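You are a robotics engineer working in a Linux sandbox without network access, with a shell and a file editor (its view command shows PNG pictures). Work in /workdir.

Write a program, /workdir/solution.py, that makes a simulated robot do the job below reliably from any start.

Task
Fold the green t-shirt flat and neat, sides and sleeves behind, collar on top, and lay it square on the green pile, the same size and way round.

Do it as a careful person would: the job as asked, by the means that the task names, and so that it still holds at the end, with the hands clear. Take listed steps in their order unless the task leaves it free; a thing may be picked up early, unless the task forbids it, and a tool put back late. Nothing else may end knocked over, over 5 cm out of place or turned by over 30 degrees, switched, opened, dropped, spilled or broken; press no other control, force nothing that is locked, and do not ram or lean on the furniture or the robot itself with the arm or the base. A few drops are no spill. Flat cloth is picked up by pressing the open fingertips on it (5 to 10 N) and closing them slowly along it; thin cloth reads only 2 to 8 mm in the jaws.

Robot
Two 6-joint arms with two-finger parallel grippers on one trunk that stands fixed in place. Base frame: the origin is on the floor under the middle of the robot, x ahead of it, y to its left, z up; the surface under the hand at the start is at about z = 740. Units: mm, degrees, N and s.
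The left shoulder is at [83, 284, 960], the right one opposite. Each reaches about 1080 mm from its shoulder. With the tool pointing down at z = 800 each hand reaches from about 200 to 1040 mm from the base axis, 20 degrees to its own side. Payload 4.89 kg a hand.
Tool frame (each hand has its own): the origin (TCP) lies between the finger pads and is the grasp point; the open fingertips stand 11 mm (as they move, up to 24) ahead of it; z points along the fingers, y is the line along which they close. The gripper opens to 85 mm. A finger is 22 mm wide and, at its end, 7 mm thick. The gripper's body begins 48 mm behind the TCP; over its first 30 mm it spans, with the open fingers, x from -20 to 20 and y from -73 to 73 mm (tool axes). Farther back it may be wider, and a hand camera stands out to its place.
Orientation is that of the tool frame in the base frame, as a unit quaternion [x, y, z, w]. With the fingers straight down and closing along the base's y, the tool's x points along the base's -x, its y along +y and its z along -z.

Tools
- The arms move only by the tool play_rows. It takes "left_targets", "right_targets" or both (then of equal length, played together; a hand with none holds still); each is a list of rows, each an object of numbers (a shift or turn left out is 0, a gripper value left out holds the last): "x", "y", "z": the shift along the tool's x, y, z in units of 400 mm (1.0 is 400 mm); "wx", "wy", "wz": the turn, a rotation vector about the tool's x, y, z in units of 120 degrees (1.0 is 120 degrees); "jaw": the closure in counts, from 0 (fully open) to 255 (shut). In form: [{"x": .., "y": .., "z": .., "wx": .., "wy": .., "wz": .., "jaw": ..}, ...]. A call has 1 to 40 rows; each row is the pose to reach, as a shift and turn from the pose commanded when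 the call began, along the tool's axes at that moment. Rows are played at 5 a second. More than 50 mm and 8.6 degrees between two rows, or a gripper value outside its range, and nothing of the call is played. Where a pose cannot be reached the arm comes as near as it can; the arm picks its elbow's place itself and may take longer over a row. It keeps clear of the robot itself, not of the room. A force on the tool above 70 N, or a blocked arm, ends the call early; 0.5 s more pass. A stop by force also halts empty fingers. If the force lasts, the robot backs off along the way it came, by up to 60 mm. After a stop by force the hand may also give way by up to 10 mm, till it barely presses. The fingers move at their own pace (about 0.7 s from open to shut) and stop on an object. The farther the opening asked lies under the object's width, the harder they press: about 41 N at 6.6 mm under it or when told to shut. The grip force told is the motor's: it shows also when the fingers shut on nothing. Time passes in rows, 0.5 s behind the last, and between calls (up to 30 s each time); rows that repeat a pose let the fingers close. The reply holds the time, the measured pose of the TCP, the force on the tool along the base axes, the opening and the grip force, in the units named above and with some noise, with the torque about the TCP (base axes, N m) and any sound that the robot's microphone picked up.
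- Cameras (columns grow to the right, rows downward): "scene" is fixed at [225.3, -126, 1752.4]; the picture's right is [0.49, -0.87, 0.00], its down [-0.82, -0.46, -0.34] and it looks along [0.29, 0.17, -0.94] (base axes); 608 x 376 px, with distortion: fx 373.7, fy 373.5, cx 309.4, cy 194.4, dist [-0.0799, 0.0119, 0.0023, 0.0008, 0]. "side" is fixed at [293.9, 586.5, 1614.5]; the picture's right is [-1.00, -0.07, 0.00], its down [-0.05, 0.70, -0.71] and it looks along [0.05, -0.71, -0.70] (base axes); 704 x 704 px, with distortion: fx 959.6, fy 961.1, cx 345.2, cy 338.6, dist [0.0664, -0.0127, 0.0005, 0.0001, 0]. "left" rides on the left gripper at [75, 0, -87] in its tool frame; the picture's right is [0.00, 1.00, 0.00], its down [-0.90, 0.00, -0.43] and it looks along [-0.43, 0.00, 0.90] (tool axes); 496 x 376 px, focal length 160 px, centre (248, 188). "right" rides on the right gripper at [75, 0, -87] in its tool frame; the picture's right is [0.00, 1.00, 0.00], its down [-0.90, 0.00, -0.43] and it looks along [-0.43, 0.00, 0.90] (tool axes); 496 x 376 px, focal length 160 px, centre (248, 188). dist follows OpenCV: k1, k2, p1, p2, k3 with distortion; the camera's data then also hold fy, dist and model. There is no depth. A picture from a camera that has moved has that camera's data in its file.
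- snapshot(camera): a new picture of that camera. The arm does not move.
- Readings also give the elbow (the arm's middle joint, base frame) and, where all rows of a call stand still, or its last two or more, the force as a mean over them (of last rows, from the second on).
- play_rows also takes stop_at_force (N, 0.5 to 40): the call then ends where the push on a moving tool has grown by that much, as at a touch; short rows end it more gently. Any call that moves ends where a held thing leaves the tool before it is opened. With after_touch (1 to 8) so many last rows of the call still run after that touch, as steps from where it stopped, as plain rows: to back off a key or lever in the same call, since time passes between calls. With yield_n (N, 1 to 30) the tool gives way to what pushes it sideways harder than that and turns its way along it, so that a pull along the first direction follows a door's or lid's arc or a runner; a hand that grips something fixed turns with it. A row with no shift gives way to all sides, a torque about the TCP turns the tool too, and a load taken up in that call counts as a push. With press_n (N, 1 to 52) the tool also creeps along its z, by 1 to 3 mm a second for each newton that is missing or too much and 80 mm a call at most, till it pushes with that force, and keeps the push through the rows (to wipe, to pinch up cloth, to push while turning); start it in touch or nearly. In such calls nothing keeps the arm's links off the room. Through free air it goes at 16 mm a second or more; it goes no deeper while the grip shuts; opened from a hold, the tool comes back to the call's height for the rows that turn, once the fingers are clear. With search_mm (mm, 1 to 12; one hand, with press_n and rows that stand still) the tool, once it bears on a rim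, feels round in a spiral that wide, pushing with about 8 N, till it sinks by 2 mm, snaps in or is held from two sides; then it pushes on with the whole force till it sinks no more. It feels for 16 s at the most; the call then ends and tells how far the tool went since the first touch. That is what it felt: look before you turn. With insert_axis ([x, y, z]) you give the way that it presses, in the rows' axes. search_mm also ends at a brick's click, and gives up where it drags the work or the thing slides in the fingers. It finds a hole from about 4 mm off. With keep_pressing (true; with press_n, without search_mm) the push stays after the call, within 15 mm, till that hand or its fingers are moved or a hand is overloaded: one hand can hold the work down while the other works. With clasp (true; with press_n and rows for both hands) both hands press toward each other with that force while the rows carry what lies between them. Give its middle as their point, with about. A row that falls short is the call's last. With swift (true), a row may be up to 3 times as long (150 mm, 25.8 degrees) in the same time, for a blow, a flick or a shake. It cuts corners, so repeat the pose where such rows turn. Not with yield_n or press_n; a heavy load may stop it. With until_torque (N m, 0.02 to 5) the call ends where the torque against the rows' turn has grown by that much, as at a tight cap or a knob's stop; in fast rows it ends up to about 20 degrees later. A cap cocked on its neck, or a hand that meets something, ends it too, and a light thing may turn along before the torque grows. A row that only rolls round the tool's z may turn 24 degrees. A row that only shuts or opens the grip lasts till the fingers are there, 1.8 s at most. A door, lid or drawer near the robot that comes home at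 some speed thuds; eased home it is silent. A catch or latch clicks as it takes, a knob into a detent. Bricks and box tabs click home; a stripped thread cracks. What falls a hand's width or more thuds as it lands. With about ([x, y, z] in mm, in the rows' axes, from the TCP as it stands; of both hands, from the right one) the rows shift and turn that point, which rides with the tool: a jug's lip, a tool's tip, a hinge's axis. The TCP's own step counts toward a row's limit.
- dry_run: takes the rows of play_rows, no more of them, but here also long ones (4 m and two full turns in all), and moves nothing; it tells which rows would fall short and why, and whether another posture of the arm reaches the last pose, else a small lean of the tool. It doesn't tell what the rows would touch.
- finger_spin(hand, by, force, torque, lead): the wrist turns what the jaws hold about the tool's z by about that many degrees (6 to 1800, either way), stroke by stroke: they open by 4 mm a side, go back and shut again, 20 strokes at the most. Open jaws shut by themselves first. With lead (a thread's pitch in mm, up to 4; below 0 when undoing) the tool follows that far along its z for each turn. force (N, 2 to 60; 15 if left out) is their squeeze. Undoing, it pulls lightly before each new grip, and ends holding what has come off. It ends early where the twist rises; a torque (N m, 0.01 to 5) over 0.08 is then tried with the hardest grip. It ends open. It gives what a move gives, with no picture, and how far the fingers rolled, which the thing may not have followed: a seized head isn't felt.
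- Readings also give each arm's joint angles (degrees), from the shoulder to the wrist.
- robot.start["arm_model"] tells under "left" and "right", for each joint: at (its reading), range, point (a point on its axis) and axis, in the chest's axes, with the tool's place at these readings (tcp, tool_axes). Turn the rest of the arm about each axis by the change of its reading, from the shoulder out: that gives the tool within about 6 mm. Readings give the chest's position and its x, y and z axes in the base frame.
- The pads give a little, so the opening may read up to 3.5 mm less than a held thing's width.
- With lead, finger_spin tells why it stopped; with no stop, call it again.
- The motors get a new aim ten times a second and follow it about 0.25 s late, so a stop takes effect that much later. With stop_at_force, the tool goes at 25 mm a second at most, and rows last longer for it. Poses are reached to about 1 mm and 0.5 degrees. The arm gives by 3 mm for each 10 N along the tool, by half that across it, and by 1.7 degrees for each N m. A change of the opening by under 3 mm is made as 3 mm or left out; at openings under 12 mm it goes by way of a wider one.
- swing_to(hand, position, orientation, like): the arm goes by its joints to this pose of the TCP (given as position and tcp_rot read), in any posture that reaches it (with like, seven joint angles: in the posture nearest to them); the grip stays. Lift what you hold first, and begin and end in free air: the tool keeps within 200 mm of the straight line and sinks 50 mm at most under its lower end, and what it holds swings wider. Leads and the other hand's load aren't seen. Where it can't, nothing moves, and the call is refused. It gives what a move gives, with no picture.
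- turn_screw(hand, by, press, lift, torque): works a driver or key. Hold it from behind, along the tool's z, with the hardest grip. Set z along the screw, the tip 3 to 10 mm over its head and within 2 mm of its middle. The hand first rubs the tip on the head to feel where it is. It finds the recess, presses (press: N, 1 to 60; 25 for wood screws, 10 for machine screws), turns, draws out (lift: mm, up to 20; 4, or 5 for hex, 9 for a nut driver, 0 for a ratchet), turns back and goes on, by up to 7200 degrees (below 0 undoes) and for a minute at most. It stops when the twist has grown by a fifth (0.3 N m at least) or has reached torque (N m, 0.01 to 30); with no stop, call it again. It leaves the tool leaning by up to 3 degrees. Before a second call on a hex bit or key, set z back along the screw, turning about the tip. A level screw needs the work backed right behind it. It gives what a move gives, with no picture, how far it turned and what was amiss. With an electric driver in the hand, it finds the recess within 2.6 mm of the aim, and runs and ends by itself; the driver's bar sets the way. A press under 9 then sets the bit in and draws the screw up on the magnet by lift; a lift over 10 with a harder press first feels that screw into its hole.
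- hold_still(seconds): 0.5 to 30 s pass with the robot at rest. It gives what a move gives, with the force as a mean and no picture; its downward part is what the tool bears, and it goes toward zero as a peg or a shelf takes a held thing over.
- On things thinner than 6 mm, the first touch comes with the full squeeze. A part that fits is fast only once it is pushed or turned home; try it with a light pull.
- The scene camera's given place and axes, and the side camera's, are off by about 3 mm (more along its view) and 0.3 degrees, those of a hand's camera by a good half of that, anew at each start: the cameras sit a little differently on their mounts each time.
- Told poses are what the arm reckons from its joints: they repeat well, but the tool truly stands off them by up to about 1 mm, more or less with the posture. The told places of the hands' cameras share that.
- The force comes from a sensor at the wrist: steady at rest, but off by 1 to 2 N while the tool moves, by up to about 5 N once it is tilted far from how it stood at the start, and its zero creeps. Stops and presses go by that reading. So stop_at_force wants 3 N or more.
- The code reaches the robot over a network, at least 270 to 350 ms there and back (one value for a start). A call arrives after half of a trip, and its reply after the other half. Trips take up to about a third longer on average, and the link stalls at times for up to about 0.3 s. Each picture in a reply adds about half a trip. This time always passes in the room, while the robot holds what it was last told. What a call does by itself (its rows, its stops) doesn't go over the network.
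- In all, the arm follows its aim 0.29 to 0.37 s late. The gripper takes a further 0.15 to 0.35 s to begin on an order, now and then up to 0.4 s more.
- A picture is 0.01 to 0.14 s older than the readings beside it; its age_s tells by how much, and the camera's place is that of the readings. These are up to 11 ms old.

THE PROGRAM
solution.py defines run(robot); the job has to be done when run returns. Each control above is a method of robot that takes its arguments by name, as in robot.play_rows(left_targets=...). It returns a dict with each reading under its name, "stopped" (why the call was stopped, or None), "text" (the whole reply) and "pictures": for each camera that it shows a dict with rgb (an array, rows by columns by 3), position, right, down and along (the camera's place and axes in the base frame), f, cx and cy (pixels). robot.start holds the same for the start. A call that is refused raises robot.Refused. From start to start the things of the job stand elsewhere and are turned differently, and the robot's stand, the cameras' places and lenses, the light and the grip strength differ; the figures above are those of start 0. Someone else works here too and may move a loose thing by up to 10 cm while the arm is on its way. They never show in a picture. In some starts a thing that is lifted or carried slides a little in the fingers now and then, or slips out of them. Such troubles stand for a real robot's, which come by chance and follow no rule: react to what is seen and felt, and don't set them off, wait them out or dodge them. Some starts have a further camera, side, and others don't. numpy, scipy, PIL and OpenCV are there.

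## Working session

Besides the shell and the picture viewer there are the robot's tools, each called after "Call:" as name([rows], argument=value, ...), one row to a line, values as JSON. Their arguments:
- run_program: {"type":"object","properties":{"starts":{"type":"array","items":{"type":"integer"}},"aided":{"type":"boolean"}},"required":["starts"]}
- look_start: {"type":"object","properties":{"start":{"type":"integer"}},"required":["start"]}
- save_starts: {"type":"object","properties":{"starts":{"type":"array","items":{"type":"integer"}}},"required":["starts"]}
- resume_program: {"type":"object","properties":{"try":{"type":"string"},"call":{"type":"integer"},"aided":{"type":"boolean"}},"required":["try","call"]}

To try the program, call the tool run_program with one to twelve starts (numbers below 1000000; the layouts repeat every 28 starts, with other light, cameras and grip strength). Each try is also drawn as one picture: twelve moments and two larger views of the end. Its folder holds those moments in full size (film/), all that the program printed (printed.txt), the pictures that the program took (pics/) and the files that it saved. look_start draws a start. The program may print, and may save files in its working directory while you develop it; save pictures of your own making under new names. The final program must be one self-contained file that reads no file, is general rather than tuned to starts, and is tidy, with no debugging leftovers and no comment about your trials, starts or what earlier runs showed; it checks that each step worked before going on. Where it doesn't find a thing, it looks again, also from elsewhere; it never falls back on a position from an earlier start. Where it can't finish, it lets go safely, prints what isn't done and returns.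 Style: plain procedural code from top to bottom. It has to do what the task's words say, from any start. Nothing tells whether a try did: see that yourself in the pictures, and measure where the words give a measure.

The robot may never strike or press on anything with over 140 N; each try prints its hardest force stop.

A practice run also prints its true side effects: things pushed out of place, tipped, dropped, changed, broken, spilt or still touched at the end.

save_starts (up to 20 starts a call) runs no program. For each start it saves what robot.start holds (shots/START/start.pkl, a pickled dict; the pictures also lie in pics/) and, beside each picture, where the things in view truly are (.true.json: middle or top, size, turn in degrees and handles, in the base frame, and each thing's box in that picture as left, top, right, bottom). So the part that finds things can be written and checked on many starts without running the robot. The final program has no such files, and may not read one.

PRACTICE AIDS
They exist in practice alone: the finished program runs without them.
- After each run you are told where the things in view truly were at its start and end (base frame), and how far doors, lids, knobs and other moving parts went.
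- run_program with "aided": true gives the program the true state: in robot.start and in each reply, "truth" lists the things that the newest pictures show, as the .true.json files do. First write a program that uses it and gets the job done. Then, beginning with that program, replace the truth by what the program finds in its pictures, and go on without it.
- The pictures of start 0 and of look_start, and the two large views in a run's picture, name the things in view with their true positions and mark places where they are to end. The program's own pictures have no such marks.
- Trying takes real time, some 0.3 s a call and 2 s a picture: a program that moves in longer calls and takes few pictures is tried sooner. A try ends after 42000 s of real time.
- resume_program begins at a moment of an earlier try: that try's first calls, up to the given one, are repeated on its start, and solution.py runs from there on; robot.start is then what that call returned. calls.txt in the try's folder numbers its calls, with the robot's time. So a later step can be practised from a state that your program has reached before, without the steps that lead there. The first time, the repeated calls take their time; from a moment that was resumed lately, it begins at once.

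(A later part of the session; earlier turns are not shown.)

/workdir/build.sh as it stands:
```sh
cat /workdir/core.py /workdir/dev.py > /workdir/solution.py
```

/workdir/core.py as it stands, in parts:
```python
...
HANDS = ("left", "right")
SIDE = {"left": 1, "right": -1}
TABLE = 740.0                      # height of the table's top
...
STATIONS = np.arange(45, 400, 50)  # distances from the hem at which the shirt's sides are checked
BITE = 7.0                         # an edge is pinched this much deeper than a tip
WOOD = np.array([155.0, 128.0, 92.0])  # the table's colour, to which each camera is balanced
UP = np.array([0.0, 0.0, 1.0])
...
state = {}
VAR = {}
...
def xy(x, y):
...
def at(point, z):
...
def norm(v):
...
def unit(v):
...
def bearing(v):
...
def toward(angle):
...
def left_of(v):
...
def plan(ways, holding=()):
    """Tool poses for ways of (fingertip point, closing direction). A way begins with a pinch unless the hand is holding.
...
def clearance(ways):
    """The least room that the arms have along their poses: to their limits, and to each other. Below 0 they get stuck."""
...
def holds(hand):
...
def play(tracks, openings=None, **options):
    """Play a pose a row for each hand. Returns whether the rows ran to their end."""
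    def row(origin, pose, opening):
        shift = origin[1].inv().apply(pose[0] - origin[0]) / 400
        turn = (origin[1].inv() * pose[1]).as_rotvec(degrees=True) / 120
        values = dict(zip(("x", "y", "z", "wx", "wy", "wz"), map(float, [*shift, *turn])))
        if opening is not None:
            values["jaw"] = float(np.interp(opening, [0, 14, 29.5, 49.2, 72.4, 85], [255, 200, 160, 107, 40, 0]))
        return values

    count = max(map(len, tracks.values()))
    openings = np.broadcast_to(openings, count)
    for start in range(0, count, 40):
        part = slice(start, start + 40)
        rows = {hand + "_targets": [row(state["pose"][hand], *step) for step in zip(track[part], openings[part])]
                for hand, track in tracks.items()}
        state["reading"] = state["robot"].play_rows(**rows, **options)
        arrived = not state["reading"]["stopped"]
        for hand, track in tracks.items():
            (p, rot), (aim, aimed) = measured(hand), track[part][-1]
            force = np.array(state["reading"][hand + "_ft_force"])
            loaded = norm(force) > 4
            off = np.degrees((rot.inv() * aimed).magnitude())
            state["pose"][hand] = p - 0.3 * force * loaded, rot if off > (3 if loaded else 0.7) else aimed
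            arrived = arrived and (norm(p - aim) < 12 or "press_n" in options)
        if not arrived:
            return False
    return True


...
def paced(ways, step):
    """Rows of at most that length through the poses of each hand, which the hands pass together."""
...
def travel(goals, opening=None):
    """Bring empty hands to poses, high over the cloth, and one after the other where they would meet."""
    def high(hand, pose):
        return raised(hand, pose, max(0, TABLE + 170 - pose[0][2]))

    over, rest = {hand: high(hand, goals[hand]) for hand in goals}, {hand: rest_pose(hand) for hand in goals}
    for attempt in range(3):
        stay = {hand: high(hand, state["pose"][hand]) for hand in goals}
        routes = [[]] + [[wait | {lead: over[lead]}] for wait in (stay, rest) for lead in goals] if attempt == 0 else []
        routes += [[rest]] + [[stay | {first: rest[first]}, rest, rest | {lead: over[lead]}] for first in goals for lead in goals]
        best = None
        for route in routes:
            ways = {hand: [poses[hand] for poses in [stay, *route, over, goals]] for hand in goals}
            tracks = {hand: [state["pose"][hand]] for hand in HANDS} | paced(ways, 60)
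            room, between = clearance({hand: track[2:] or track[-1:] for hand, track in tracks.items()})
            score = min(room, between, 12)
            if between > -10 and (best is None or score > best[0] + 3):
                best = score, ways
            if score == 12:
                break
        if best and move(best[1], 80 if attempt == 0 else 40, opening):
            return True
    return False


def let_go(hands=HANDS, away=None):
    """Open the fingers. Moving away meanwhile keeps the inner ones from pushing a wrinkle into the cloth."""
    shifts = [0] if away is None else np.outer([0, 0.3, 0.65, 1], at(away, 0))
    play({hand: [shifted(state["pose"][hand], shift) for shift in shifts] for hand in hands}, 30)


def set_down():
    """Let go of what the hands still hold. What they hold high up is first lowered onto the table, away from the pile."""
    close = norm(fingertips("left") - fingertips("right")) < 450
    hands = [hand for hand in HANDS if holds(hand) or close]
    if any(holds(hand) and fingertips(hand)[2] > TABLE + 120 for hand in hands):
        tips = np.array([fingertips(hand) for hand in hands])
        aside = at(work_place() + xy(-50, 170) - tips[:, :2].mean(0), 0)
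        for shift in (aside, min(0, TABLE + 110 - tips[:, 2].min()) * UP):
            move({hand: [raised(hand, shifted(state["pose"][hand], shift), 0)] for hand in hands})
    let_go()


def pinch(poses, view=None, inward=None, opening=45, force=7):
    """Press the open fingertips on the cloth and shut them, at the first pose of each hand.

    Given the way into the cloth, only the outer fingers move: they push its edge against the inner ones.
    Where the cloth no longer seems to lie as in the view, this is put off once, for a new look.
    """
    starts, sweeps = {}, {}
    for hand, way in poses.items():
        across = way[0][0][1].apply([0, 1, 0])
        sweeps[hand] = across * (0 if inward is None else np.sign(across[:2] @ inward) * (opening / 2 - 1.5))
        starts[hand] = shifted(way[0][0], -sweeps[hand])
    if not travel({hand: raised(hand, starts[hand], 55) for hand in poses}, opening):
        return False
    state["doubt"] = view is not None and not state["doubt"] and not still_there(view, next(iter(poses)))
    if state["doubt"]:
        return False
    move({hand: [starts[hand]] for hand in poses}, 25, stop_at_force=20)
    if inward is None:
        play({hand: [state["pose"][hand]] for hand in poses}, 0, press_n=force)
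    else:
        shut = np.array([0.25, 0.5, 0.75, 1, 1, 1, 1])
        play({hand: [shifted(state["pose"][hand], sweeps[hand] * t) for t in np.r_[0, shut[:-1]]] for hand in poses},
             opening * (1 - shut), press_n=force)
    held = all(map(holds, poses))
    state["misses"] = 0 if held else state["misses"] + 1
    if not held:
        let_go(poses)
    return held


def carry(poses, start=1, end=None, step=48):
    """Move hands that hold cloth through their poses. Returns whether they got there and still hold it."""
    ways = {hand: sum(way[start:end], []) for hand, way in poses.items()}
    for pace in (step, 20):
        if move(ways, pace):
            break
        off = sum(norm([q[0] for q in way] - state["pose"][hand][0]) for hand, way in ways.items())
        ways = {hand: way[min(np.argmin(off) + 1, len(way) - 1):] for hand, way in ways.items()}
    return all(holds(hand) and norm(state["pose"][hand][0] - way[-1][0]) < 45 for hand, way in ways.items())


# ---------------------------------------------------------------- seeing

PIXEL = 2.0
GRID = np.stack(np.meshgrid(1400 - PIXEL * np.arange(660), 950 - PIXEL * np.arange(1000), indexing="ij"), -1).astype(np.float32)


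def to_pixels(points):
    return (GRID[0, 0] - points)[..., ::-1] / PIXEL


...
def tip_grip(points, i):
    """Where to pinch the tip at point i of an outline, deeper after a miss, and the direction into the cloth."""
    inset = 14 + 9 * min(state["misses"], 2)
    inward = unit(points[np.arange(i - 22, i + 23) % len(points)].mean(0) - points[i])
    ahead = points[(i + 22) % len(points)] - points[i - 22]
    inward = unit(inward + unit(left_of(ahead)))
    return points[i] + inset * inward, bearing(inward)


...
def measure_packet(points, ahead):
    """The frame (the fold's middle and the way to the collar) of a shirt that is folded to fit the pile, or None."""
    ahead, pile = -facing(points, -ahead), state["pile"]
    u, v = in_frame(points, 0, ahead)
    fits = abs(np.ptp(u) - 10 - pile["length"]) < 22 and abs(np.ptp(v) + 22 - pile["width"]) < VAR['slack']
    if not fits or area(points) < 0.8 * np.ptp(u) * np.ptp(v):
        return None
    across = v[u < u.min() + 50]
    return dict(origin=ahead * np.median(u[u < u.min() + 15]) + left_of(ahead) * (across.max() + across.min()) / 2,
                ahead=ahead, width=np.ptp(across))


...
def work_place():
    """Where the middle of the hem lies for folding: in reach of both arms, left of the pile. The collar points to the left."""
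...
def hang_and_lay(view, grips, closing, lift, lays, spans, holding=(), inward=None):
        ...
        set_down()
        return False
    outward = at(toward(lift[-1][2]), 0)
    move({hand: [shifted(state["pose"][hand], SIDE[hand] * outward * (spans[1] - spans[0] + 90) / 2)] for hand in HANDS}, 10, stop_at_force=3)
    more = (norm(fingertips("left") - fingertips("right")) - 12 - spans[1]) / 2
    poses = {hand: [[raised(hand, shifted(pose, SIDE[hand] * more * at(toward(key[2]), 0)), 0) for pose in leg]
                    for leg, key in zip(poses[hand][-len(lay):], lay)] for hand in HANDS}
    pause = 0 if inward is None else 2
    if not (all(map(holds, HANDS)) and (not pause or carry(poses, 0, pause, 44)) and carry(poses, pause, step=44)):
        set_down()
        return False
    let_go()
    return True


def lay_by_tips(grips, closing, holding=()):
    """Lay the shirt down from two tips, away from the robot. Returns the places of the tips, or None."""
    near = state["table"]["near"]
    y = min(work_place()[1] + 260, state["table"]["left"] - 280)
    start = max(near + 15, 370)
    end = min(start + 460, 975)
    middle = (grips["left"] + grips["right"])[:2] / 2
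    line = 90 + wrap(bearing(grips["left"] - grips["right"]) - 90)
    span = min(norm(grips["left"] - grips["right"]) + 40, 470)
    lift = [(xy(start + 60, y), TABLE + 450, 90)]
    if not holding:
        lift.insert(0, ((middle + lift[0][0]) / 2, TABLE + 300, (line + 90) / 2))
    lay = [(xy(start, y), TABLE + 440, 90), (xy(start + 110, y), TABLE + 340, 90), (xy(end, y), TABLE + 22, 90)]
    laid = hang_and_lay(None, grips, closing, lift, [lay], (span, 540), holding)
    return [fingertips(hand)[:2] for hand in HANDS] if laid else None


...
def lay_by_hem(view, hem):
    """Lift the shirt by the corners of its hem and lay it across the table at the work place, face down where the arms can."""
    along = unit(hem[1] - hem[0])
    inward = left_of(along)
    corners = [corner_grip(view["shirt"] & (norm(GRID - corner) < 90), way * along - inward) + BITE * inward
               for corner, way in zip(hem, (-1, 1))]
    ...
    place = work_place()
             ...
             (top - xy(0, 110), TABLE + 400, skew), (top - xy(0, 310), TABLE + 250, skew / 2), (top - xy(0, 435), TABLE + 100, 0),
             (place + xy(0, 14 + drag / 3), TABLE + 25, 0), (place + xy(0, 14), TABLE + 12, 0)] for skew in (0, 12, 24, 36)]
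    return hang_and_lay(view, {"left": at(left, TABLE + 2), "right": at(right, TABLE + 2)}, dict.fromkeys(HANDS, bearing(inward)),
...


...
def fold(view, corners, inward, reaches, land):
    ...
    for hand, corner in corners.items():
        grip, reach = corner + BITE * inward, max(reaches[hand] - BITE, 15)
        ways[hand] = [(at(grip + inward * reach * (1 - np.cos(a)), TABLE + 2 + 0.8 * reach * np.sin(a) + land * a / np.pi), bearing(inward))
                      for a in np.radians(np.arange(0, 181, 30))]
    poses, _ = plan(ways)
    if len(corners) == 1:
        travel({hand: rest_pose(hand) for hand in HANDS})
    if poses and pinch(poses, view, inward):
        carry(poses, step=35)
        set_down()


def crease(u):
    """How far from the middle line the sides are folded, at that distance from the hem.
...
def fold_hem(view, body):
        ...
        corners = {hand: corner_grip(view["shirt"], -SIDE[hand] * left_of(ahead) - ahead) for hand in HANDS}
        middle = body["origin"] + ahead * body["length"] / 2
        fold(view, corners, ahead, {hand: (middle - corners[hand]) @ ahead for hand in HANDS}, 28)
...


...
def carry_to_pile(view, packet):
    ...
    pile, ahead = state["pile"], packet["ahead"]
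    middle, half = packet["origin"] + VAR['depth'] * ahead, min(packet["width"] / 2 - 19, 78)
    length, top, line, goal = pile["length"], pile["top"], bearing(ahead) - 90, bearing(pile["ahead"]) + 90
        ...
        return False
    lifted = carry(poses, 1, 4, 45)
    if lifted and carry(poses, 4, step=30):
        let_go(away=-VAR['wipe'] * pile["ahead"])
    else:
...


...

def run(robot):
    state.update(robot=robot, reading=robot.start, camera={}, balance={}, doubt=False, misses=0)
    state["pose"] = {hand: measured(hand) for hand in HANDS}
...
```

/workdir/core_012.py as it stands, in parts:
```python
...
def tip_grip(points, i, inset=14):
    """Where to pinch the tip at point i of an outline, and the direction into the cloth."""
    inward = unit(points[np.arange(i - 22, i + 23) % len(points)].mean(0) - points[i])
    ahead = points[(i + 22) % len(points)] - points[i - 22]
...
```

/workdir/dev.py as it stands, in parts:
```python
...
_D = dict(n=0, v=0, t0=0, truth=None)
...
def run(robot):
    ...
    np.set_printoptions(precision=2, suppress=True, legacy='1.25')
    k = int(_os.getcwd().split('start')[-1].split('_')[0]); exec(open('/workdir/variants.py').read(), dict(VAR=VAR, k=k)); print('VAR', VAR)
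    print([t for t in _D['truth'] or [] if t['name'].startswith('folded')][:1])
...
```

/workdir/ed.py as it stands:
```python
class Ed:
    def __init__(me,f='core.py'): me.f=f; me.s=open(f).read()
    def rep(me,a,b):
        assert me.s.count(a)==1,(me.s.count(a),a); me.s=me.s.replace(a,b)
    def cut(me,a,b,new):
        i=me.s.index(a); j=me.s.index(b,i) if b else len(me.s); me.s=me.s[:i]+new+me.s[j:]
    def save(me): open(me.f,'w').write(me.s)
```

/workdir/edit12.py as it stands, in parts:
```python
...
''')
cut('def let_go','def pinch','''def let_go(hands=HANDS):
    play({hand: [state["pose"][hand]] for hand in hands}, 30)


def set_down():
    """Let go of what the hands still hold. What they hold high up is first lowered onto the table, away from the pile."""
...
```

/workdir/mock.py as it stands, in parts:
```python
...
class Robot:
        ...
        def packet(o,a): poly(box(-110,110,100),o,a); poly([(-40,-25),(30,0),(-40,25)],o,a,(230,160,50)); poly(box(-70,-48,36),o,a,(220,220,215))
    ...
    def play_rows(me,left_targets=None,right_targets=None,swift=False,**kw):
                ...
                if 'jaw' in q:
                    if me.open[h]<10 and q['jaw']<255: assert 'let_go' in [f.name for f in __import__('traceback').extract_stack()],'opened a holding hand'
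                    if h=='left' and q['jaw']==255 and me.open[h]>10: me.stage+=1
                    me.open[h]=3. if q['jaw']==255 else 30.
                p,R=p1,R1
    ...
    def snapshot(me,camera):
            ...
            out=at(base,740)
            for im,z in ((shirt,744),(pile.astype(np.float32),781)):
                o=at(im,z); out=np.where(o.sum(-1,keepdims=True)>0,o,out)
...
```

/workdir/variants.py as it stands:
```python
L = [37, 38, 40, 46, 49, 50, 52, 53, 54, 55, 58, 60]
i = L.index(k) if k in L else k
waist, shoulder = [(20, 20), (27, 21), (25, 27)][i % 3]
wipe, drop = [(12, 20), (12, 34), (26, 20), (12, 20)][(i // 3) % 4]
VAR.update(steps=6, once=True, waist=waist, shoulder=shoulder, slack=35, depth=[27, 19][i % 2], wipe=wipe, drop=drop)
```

```bash
cd /workdir && python3 - <<'P'
from ed import Ed
e=Ed()
e.rep('''BITE = 7.0                         # an edge is pinched this much deeper than a tip
''','')
e.rep('''def pinch(poses, view=None''','''def bite():
    """How much deeper than 14 mm a pinch takes the cloth: more after a miss."""
    return 7 + 7 * min(state["misses"], 2)


def pinch(poses, view=None''')
e.rep('''    """Where to pinch the tip at point i of an outline, deeper after a miss, and the direction into the cloth."""
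    inset = 14 + 9 * min(state["misses"], 2)
''','''    """Where to pinch the tip at point i of an outline, and the direction into the cloth."""
''')
e.rep("return points[i] + inset * inward, bearing(inward)","return points[i] + (7 + bite()) * inward, bearing(inward)")
e.rep("way * along - inward) + BITE * inward","way * along - inward) + bite() * inward")
e.rep("grip, reach = corner + BITE * inward, max(reaches[hand] - BITE, 15)","grip, reach = corner + bite() * inward, max(reaches[hand] - bite(), 15)")
e.rep('''        set_down()
        return False
    let_go()
    return True
''','''        set_down()
        return False
    let_go(away=16 * unit(lay[-1][0] - lay[-2][0]))
    return True
''')
e.rep('''    if poses and pinch(poses, view, inward):
        carry(poses, step=35)
        set_down()
''','''    if poses and pinch(poses, view, inward):
        if carry(poses, step=35):
            let_go(corners, VAR['foldwipe'] * inward)
        else:
            set_down()
''')
e.rep('middle = body["origin"] + ahead * body["length"] / 2','middle = body["origin"] + ahead * (body["length"] / 2 - 7)')
e.cut('''    middle, half = packet["origin"] + VAR['depth']''','''        return False
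    lifted''','''    depth = VAR['depth'] - 7 + bite()              # deep enough to hold the flaps as well
    middle, half = packet["origin"] + depth * ahead, min(packet["width"] / 2 - 19, 78)
    hang, top, line, goal = pile["length"] + 30 - depth, pile["top"], bearing(ahead) - 90, bearing(pile["ahead"]) + 90
    final = pile["centre"] - pile["ahead"] * (pile["length"] / 2 - depth + 2) + 2 * left_of(pile["ahead"])
    for sooner in range(-VAR['drag'], 61, 15):    # where the pile is hard to reach, the collar is set down short of its place
        keys = [(middle + 60 * ahead, TABLE + 130, line), (middle + 150 * ahead, top + hang + 25, line)]
        keys += [(final + pile["ahead"] * out, top + z, goal) for out, z in (
            (hang - 12 - sooner, hang + 25), (hang - 20 - sooner, hang - 15), (0.52 * hang, 0.62 * hang), (35, 60), (0, 20))]
        poses, room = plan({hand: [(at(middle + way * half * toward(line), TABLE + 4), line + 90)]
                            + [(at(c + way * (half + 3) * toward(a), z), a + 90) for c, z, a in keys] for hand, way in SIDE.items()})
        if room > -8:
            break
    if not (poses and pinch(poses, view, ahead, depth + 22, 9)):
''')
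e.rep('''let_go(away=-VAR['wipe'] * pile["ahead"])''','''let_go(away=-(depth - 2) * pile["ahead"])''')
e.rep("abs(np.ptp(v) + 22 - pile[\"width\"]) < VAR['slack']","abs(np.ptp(v) + 18 - pile[\"width\"]) < 25")
e.save()
e=Ed('dev.py')
e.rep('''def run(robot):
''','''_fold_and_stack, _inspect_pile = fold_and_stack, inspect_pile
def fold_and_stack(view, body):
    _D['cycle'] = _D.get('cycle', 0) + 1
    if _D['cycle'] > 1: VAR.update(VAR.get('second', {}))
    print('CYCLE', _D['cycle'], VAR)
    return _fold_and_stack(view, body)
def inspect_pile():
    there, neat = _inspect_pile(); print('    verdict', there, neat)
    return there, neat and not (VAR.get('redo') and _D['cycle'] == 1)
def run(robot):
''')
e.save()
open('variants.py','w').write('''L = [56, 57, 61, 63, 64, 67, 68, 69, 70, 72, 76, 79]
i = L.index(k) if k in L else k
depths = [33, 41, 49]
VAR.update(steps=10, redo=True, waist=[17, 21][(i // 3) % 2], shoulder=[16, 19][(i // 3) % 2], depth=depths[i % 3], drag=[0, 15][i // 6 % 2], foldwipe=[16, 8][i % 2],
           second=dict(once=True, depth=depths[(i + 1) % 3], drag=[15, 0][i // 6 % 2]))
''')
P
grep -n "VAR\[" core.py | cut -c1-150; grep -n "_where" dev.py | head -3; sh ms.sh 0 1 5 7 8 11 13 20 23 3
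```

```text
968:            let_go(corners, VAR['foldwipe'] * inward)
978:    return state["pile"]["width"] / 2 - VAR['waist'] + (VAR['waist'] - VAR['shoulder']) * u / (0.92 * LENGTH)
1033:    depth = VAR['depth'] - 7 + bite()              # deep enough to hold the flaps as well
1037:    for sooner in range(-VAR['drag'], 61, 15):    # where the pile is hard to reach, the collar is set down short of its place
1109:    for steps_left in range(VAR['steps'], -1, -1):
9:def _where():
19:                print(f"#{_D['n']} [{_time.time() - _D['t0']:.0f}s] {_where()} t={r['time']}", *[f"{h[0]} {r[h + '_position']} F{r[h + '_ft_force']} o{r[h + '_opening']}" for h in HANDS], 'gap %.0f' % gap(P[0][0], P[1][0])[0], flush=True)
25:    view = _overhead(pictures, z); w = _where()
0 draw_out:32 draw_out:18 lay_by_he:17 fold_side:24 fold_side:25 fold_hem:26 carry_to_:21 | gap 11 185.8 Not done: the shirt wasn't found, so it 
1 draw_out:30 draw_out:20 lay_by_he:17 lay_by_he:21 fold_side:28 fold_side:29 fold_hem:21 carry_to_:18 | gap 7 220.4 Not done: the shirt wasn't found, so it 
5 draw_out:35 draw_out:20 lay_by_he:15 lay_by_he:15 fold_side:18 fold_side:60 fold_hem:20 carry_to_:19 | gap 15 217.4 Not done: the shirt wasn't found, so it 
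7 draw_out:20 draw_out:36 lay_by_he:19 lay_by_he:19 fold_side:60 fold_side:60 fold_hem:22 carry_to_:18 | gap 6 223.0 Not done: the shirt wasn't found, so it 
8 draw_out:20 draw_out:20 lay_by_he:20 fold_side:26 fold_side:20 fold_hem:21 carry_to_:19 | gap 25 183.8 Not done: the shirt wasn't found, so it 
11 draw_out:25 draw_out:22 lay_by_he:5,-17,6,18 lay_by_he:5,-17,6,19 fold_side:36 fold_side:60 fold_hem:21 carry_to_:19 | gap 29 212.4 Not done: the shirt wasn't found, so it 
13 draw_out:35 draw_out:20 lay_by_he:15 lay_by_he:15 fold_side:18 fold_side:60 fold_hem:20 carry_to_:-4 | gap 15 217.8 Not done: the shirt wasn't found, so it 
20 draw_out:18 draw_out:30 lay_by_he:19 fold_side:20 fold_side:60 fold_hem:23 carry_to_:16 | gap 18 186.8 Not done: the shirt wasn't found, so it 
23 draw_out:27 draw_out:36 lay_by_he:18 lay_by_he:18 fold_side:60 fold_side:60 fold_hem:24 carry_to_:-4 | gap 6 222.0 Not done: the shirt wasn't found, so it 
3 draw_out:28 draw_out:36 lay_by_he:18 lay_by_he:20 fold_side:60 fold_side:60 fold_hem:24 carry_to_:-4 | gap 1 223.2 Not done: the shirt wasn't found, so it 
```

```bash
cd /workdir && python3 - <<'P'
from ed import Ed
e=Ed('mock.py')
e.rep('''                    me.open[h]=3. if''','''                    if h=='right' and q['jaw']==255 and me.open[h]>10 and not left_targets and me.stage-me.apex==6: me.stage=0; me.heap=s.work_place()+[-50,170]
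                    me.open[h]=3. if''')
e.rep("(pile.astype(np.float32),781))","(pile.astype(np.float32),806 if me.stage-me.apex==6 and me.open['left']>10 else 781))")
e.save()
P
sh ms.sh 0 6 13 23 17 10; grep -A3 -B3 take_back /tmp/m_start13/log.txt | cut -c1-200
```

```text
0 draw_out:32 draw_out:18 lay_by_he:17 fold_side:24 fold_side:25 fold_hem:26 carry_to_:21 take_back:87 draw_out:32 draw_out:18 lay_by_he:17 fold_side:24 fold_side:25 fold_hem:26 carry_to_:23 | gap 11 356.8 The shirt lies folded on the pile.
6 draw_out:20 draw_out:17 lay_by_he:13 fold_side:19 fold_side:60 fold_hem:18 carry_to_:-66,-52,-39,-25,-12,1 take_back:18 draw_out:21 draw_out:17 lay_by_he:13 fold_side:19 fold_side:60 fold_hem:19 carry_to_:-51,-38,-25,-11,2 | gap 12 348.8 The shirt lies folded on the pile.
13 draw_out:35 draw_out:20 lay_by_he:15 lay_by_he:15 fold_side:18 fold_side:60 fold_hem:20 carry_to_:-4 take_back:22 draw_out:35 draw_out:20 lay_by_he:15 lay_by_he:15 fold_side:18 fold_side:60 fold_hem:20 carry_to_:-18,-4 | gap 15 420.6 The shirt lies folded on the pile.
23 draw_out:27 draw_out:36 lay_by_he:18 lay_by_he:18 fold_side:60 fold_side:60 fold_hem:24 carry_to_:-4 take_back:48 draw_out:28 draw_out:36 lay_by_he:18 lay_by_he:18 fold_side:60 fold_side:60 fold_hem:24 carry_to_:-1 | gap 6 430.8 The shirt lies folded on the pile.
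17 draw_out:20 draw_out:22 lay_by_he:19 lay_by_he:16 fold_side:28 fold_side:45 fold_hem:24 carry_to_:22 | gap -16 201.2 Not done: the shirt wasn't found, so it 
10 draw_out:28 draw_out:36 lay_by_he:20 fold_side:60 fold_side:60 fold_hem:25 carry_to_:18 take_back:49 draw_out:28 draw_out:36 lay_by_he:20 fold_side:60 fold_side:60 fold_hem:23 carry_to_:21 | gap 4 355.4 The shirt lies folded on the pile.
    verdict True True
    plan room 22 
      right [(101, 0, 75), (4, 6, 75), (11, 21, 46)]
#111 [24s] take_back/travel t=205.2 l [470.0, 470.0, 1080.0] F[0, 0, 0] o30.0 r [849.6, -308.6, 1039.4] F[0, 0, 0] o30.0 gap 420
#112 [24s] take_back/pinch/travel t=207.8 l [470.0, 470.0, 1080.0] F[0, 0, 0] o30.0 r [805.5, -317.6, 880.0] F[0, 0, 0] o30.0 gap 420
#113 [24s] take_back/pinch t=209.4 l [470.0, 470.0, 1080.0] F[0, 0, 0] o30.0 r [805.5, -317.7, 825.0] F[0, 0, 0] o30.0 gap 421
#114 [24s] take_back/pinch t=210.4 l [470.0, 470.0, 1080.0] F[0, 0, 0] o30.0 r [805.5, -317.7, 825.0] F[0, 0, 0] o3.0 gap 421
#115 [24s] take_back/carry/carry t=215.0 l [470.0, 470.0, 1080.0] F[0, 0, 0] o30.0 r [730.0, 64.1, 1241.4] F[0, 0, 0] o3.0 gap 324
#116 [24s] take_back/set_down t=216.0 l [470.0, 470.0, 1080.0] F[0, 0, 0] o30.0 r [729.9, 64.1, 1241.4] F[0, 0, 0] o3.0 gap 324
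#117 [24s] take_back/set_down t=218.8 l [470.0, 470.0, 1080.0] F[0, 0, 0] o30.0 r [729.9, 64.1, 872.3] F[0, 0, 0] o3.0 gap 323
#118 [24s] take_back/set_down/let_go t=219.8 l [470.0, 470.0, 1080.0] F[0, 0, 0] o30.0 r [729.9, 64.1, 872.3] F[0, 0, 0] o30.0 gap 323
#119 [24s] follow_pile/measure_pile/look_at_pile/travel t=222.4 l [470.0, 470.0, 1080.0] F[0, 0, 0] o30.0 r [822.9, -120.9, 1044.8] F[0, 0, 0] o30.0 gap 384
#121 [25s] follow_pile/measure_pile/look_at_pile/travel t=224.2 l [470.0, 470.0, 1080.0] F[0, 0, 0] o30.0 r [849.6, -308.6, 1039.4] F[0, 0, 0] o30.0 gap 420
    view v23 after call 122 follow_pile/measure_pile truth [[661.0, 21.0, 746.0], [698.0, 60.0, 742.0], [721.0, -5.0, 741.0], [755.0, 172.0, 747.0]] neck [768.0, 57.0, 742.0] open 0.2 top 820.0
```

```bash
cd /workdir && grep -n 'gap -' /tmp/m_start17/log.txt | cut -c1-220; tail -22 /tmp/m_start17/log.txt | cut -c1-220; sed -n '/^def inspect_pile/,/^def take_back/p' core.py
```

```text
125:#106 [25s] carry_to_pile/let_go t=201.2 l [284.3, -364.9, 830.1] F[0, 0, 0] o30.0 r [333.2, -498.1, 830.2] F[0, 0, 0] o30.0 gap -16
#92 [22s] fold_hem/find_shirt/survey/travel t=177.8 l [554.5, 367.3, 942.3] F[0, 0, 0] o30.0 r [554.3, -30.1, 941.3] F[0, 0, 0] o30.0 gap 200
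    view v19 after call 94 fold_hem/find_shirt/survey truth [[384.0, -78.0, 746.0], [422.0, -40.0, 742.0], [444.0, -106.0, 741.0], [482.0, 70.0, 747.0]] neck [492.0, -45.0, 742.0] open 0.2 top 820.0
#95 [23s] follow_pile/measure_pile/look_at_pile/travel t=180.6 l [470.0, 470.0, 1080.0] F[0, 0, 0] o30.0 r [488.8, -220.7, 1039.3] F[0, 0, 0] o30.0 gap 385
#97 [23s] follow_pile/measure_pile/look_at_pile/travel t=182.4 l [470.0, 470.0, 1080.0] F[0, 0, 0] o30.0 r [488.8, -390.7, 1039.3] F[0, 0, 0] o30.0 gap 370
    view v20 after call 98 follow_pile/measure_pile truth [[384.0, -78.0, 746.0], [422.0, -40.0, 742.0], [444.0, -106.0, 741.0], [482.0, 70.0, 747.0]] neck [492.0, -45.0, 742.0] open 0.2 top 820.0
    view v21 after call 98 follow_pile/measure_pile truth [[384.0, -78.0, 746.0], [422.0, -40.0, 742.0], [444.0, -106.0, 741.0], [482.0, 70.0, 747.0]] neck [492.0, -45.0, 742.0] open 0.2 top 820.0
    plan room 22 
      left [(17, 0, -162), (9, 0, -165), (9, 0, -165), (9, 0, -20), (26, 0, -19), (58, 0, -14), (78, 0, -9), (74, 6, -8)] 
      right [(39, 23, -43), (130, 21, -43), (130, 29, -47), (115, 6, 129), (113, 6, 130), (91, 6, 137), (36, 13, 153), (11, 6, 153)]
#99 [25s] carry_to_pile/pinch/travel t=186.6 l [620.0, 66.0, 823.0] F[0, 0, 0] o30.0 r [478.2, 66.0, 825.4] F[0, 0, 0] o30.0 gap 45
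#101 [25s] carry_to_pile/pinch t=188.2 l [620.0, 66.0, 768.0] F[0, 0, 0] o30.0 r [478.2, 66.0, 770.4] F[0, 0, 0] o30.0 gap 45
#102 [25s] carry_to_pile/pinch t=190.4 l [620.0, 100.0, 768.0] F[0, 0, 0] o3.0 r [478.2, 100.0, 770.4] F[0, 0, 0] o3.0 gap 41
#103 [25s] carry_to_pile/carry/carry t=196.4 l [510.1, -276.6, 1043.4] F[0, 0, 0] o3.0 r [560.9, -407.5, 1044.5] F[0, 0, 0] o3.0 gap 51
    hang ([[384.0, -78.0, 746.0], [422.0, -40.0, 742.0], [444.0, -106.0, 741.0], [482.0, 70.0, 747.0]], [[563.0, -69.0, 743.0], [471.0, 76.0, 748.0], [315.0, -69.0, 745.0], [414.0, -201.0, 770.0]], [492.0, -45.0, 742.0])
#105 [25s] carry_to_pile/carry/carry t=199.6 l [327.9, -347.3, 830.1] F[0, 0, 0] o3.0 r [376.8, -480.6, 830.2] F[0, 0, 0] o3.0 gap 37
#106 [25s] carry_to_pile/let_go t=201.2 l [284.3, -364.9, 830.1] F[0, 0, 0] o30.0 r [333.2, -498.1, 830.2] F[0, 0, 0] o30.0 gap -16
    view v22 after call 108 inspect_pile/inspect_pile truth [[384.0, -78.0, 746.0], [422.0, -40.0, 742.0], [444.0, -106.0, 741.0], [482.0, 70.0, 747.0]] neck [492.0, -45.0, 742.0] open 0.2 top 820.0
    verdict False False
    view v23 after call 110 follow_pile/measure_pile truth [[384.0, -78.0, 746.0], [422.0, -40.0, 742.0], [444.0, -106.0, 741.0], [482.0, 70.0, 747.0]] neck [492.0, -45.0, 742.0] open 0.2 top 820.0
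    view v24 after call 112 find_shirt/survey truth [[384.0, -78.0, 746.0], [422.0, -40.0, 742.0], [444.0, -106.0, 741.0], [482.0, 70.0, 747.0]] neck [492.0, -45.0, 742.0] open 0.2 top 820.0
    view v25 after call 116 find_shirt truth [[384.0, -78.0, 746.0], [422.0, -40.0, 742.0], [444.0, -106.0, 741.0], [482.0, 70.0, 747.0]] neck [492.0, -45.0, 742.0] open 0.2 top 820.0
Not done: the shirt wasn't found, so it isn't folded and stacked.
def inspect_pile():
    """Whether the shirt lies on the pile, and whether it lies there square, face up and the same way round."""
    pile = state["pile"]
    pictures = look_at_pile(pile["centre"])
    view = overhead(pictures[1:], pile["top"] + 12)
    parts = blobs(view["cloth"], 3, 25000)
    if not parts:
        return False, False
    part = min(parts, key=lambda part: norm(GRID[part].mean(0) - pile["centre"]))
    mark = logo(view, part)
    there = top_height(pictures, pile["flame"]) > pile["top"] + 4
    offsets, size = np.array(in_frame(outline(part), pile["centre"], pile["ahead"])), xy(pile["length"], pile["width"])
    within = (abs(offsets).max(1) < size / 2 + 25).all() and (np.ptp(offsets, axis=1) < size + [34, 28]).all()
    print('    inspect', offsets.min(1), offsets.max(1), size, there, mark and (mark[0] - pile['flame'], mark[1] @ pile['ahead']))
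    return there, bool(there and within and mark and norm(mark[0] - pile["flame"]) < 28 and mark[1] @ pile["ahead"] > 0.9)


def take_back():
```

```bash
cd /workdir && python3 - <<'P'
from ed import Ed
e=Ed()
e.cut('def let_go(','def set_down','''def let_go(hands=HANDS):
    play({hand: [state["pose"][hand]] for hand in hands}, 30)


''')
e.rep('''    return all(holds(hand) and norm(state["pose"][hand][0] - way[-1][0]) < 45 for hand, way in ways.items())
''','''    return all(holds(hand) and norm(state["pose"][hand][0] - way[-1][0]) < 45 for hand, way in ways.items())


def lay_down(poses, start, step):
    """Carry the cloth on, and open the fingers on the way to the last poses, so that they smooth down what they held."""
    if not carry(poses, start, -1, step):
        set_down()
        return False
    tracks = paced({hand: way[-1] for hand, way in poses.items()}, 13)
    play({hand: [state["pose"][hand]] + track for hand, track in tracks.items()}, 30)
    return True
''')
e.rep('''    if not (all(map(holds, HANDS)) and (not pause or carry(poses, 0, pause, 44)) and carry(poses, pause, step=44)):
        set_down()
        return False
    let_go(away=16 * unit(lay[-1][0] - lay[-2][0]))
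    return True
''','''    if not (all(map(holds, HANDS)) and (not pause or carry(poses, 0, pause, 44))):
        set_down()
        return False
    return lay_down(poses, pause, 44)
''')
e.rep('''(xy(start + 110, y), TABLE + 340, 90), (xy(end, y), TABLE + 22, 90)]''','''(xy(start + 110, y), TABLE + 340, 90),
           (xy(end - 8, y), TABLE + 22, 90), (xy(end, y), TABLE + 22, 90)]''')
e.rep('''(place + xy(0, 14), TABLE + 12, 0)] for skew in (0, 12, 24, 36)]''','''(place + xy(0, 18), TABLE + 12, 0), (place + xy(0, 3), TABLE + 12, 0)]
            for skew in (0, 12, 24, 36)]''')
e.rep('(place + xy(0, 14 + drag / 3), TABLE + 25, 0)','(place + xy(0, 18 + drag / 3), TABLE + 25, 0)')
e.rep('''                      for a in np.radians(np.arange(0, 181, 30))]
''','''                      for a in np.radians(np.arange(0, 181, 30))]
        ways[hand].append((ways[hand][-1][0] + at(VAR['foldwipe'] * inward, 0), bearing(inward)))
''')
e.rep('''        if carry(poses, step=35):
            let_go(corners, VAR['foldwipe'] * inward)
        else:
            set_down()
''','''        lay_down(poses, 1, 35)
''')
e.rep("(35, 60), (0, 20))]","(35, 60), (0, 20), (2 - depth, 20))]")
e.cut('''    lifted = carry(poses, 1, 4, 45)''','def fold_and_stack','''    if not carry(poses, 1, 4, 45):
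        set_down()
        return False
    lay_down(poses, 4, 30)
    return True


''')
e.rep('''    for attempt in range(3):
        stay =''','''    for attempt in range(3):
        least = min(-10, clearance({hand: [state["pose"][hand]] for hand in HANDS})[1] - 5)
        stay =''')
e.rep("if between > -10 and (best is None","if between > least and (best is None")
e.save()
e=Ed('mock.py'); e.rep("assert 'let_go' in [f.name for f in __import__('traceback').extract_stack()]","assert {'let_go','lay_down'}&{f.name for f in __import__('traceback').extract_stack()[-4:]}"); e.save()
P
sh ms.sh 17 0 1 5 7 8 11 12 13 14 16 20 23 9
```

```text
17 draw_out:20 draw_out:22 lay_by_he:19 lay_by_he:16 fold_side:28 fold_side:45 fold_hem:24 carry_to_:18 take_back:101 draw_out:20 draw_out:22 lay_by_he:20 lay_by_he:16 fold_side:28 fold_side:44 fold_hem:24 carry_to_:18 | gap 14 425.2 The shirt lies folded on the pile.
0 draw_out:32 draw_out:18 lay_by_he:17 fold_side:24 fold_side:25 fold_hem:26 carry_to_:21 take_back:87 draw_out:32 draw_out:18 lay_by_he:17 fold_side:24 fold_side:25 fold_hem:26 carry_to_:23 | gap 11 356.2 The shirt lies folded on the pile.
1 draw_out:30 draw_out:20 lay_by_he:17 lay_by_he:21 fold_side:28 fold_side:29 fold_hem:21 carry_to_:18 take_back:90 draw_out:30 draw_out:20 lay_by_he:17 lay_by_he:19 fold_side:28 fold_side:29 fold_hem:21 carry_to_:23 | gap 7 424.0 The shirt lies folded on the pile.
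5 draw_out:35 draw_out:20 lay_by_he:15 lay_by_he:15 fold_side:18 fold_side:60 fold_hem:20 carry_to_:19 take_back:19 draw_out:35 draw_out:20 lay_by_he:15 lay_by_he:15 fold_side:18 fold_side:60 fold_hem:19 carry_to_:17 | gap 15 419.2 The shirt lies folded on the pile.
7 draw_out:20 draw_out:36 lay_by_he:19 lay_by_he:18 fold_side:60 fold_side:60 fold_hem:23 carry_to_:18 take_back:79 draw_out:20 draw_out:36 lay_by_he:19 lay_by_he:19 fold_side:60 fold_side:60 fold_hem:24 carry_to_:20 | gap 6 427.0 The shirt lies folded on the pile.
8 draw_out:20 draw_out:20 lay_by_he:20 fold_side:26 fold_side:21 fold_hem:21 carry_to_:19 take_back:32 draw_out:22 draw_out:20 lay_by_he:20 fold_side:26 fold_side:20 fold_hem:21 carry_to_:22 | gap 25 352.8 The shirt lies folded on the pile.
11 draw_out:25 draw_out:22 lay_by_he:5,-17,6,18 lay_by_he:5,-17,6,19 fold_side:36 fold_side:60 fold_hem:19 carry_to_:19 take_back:38 draw_out:25 draw_out:23 lay_by_he:5,-17,6,18 lay_by_he:5,-17,6,19 fold_side:37 fold_side:60 fold_hem:21 carry_to_:17 | gap 29 408.6 The shirt lies folded on the pile.
12 draw_out:18 draw_out:21 lay_by_he:16 fold_side:20 fold_side:60 fold_hem:23 carry_to_:20 take_back:24 draw_out:19 draw_out:21 lay_by_he:16 fold_side:20 fold_side:60 fold_hem:21 carry_to_:19 | gap 10 353.6 The shirt lies folded on the pile.
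13 draw_out:35 draw_out:20 lay_by_he:15 lay_by_he:15 fold_side:18 fold_side:60 fold_hem:19 carry_to_:-4 take_back:22 draw_out:35 draw_out:20 lay_by_he:15 lay_by_he:15 fold_side:18 fold_side:60 fold_hem:20 carry_to_:-18,-4 | gap 15 420.2 The shirt lies folded on the pile.
14 draw_out:23 draw_out:40 lay_by_he:-37,-8,17 fold_side:60 fold_side:60 fold_hem:21 carry_to_:23 take_back:22 draw_out:23 draw_out:40 lay_by_he:-38,-8,17 fold_side:60 fold_side:60 fold_hem:21 carry_to_:22 | gap 29 346.0 The shirt lies folded on the pile.
16 draw_out:23 draw_out:32 lay_by_he:16 fold_side:60 fold_side:18 fold_hem:21 carry_to_:24 take_back:37 draw_out:19 draw_out:32 lay_by_he:16 fold_side:60 fold_side:18 fold_hem:21 carry_to_:24 | gap 26 353.4 The shirt lies folded on the pile.
20 draw_out:18 draw_out:30 lay_by_he:19 fold_side:20 fold_side:60 fold_hem:23 carry_to_:16 take_back:43 draw_out:18 draw_out:30 lay_by_he:19 fold_side:20 fold_side:60 fold_hem:23 carry_to_:20 | gap 18 358.2 The shirt lies folded on the pile.
23 draw_out:27 draw_out:36 lay_by_he:18 lay_by_he:18 fold_side:60 fold_side:60 fold_hem:23 carry_to_:-4 take_back:48 draw_out:28 draw_out:36 lay_by_he:18 lay_by_he:18 fold_side:60 fold_side:60 fold_hem:23 carry_to_:-1 | gap 6 426.4 The shirt lies folded on the pile.
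9 draw_out:20 draw_out:36 lay_by_he:20 lay_by_he:16 fold_side:60 fold_side:47 fold_hem:24 carry_to_:22 take_back:101 draw_out:20 draw_out:36 lay_by_he:18 lay_by_he:16 fold_side:60 fold_side:47 fold_hem:24 carry_to_:25 | gap 14 424.4 The shirt lies folded on the pile.
```

```bash
cd /workdir && sh build.sh && cp core.py core_014.py
```

```text
(no output)
```

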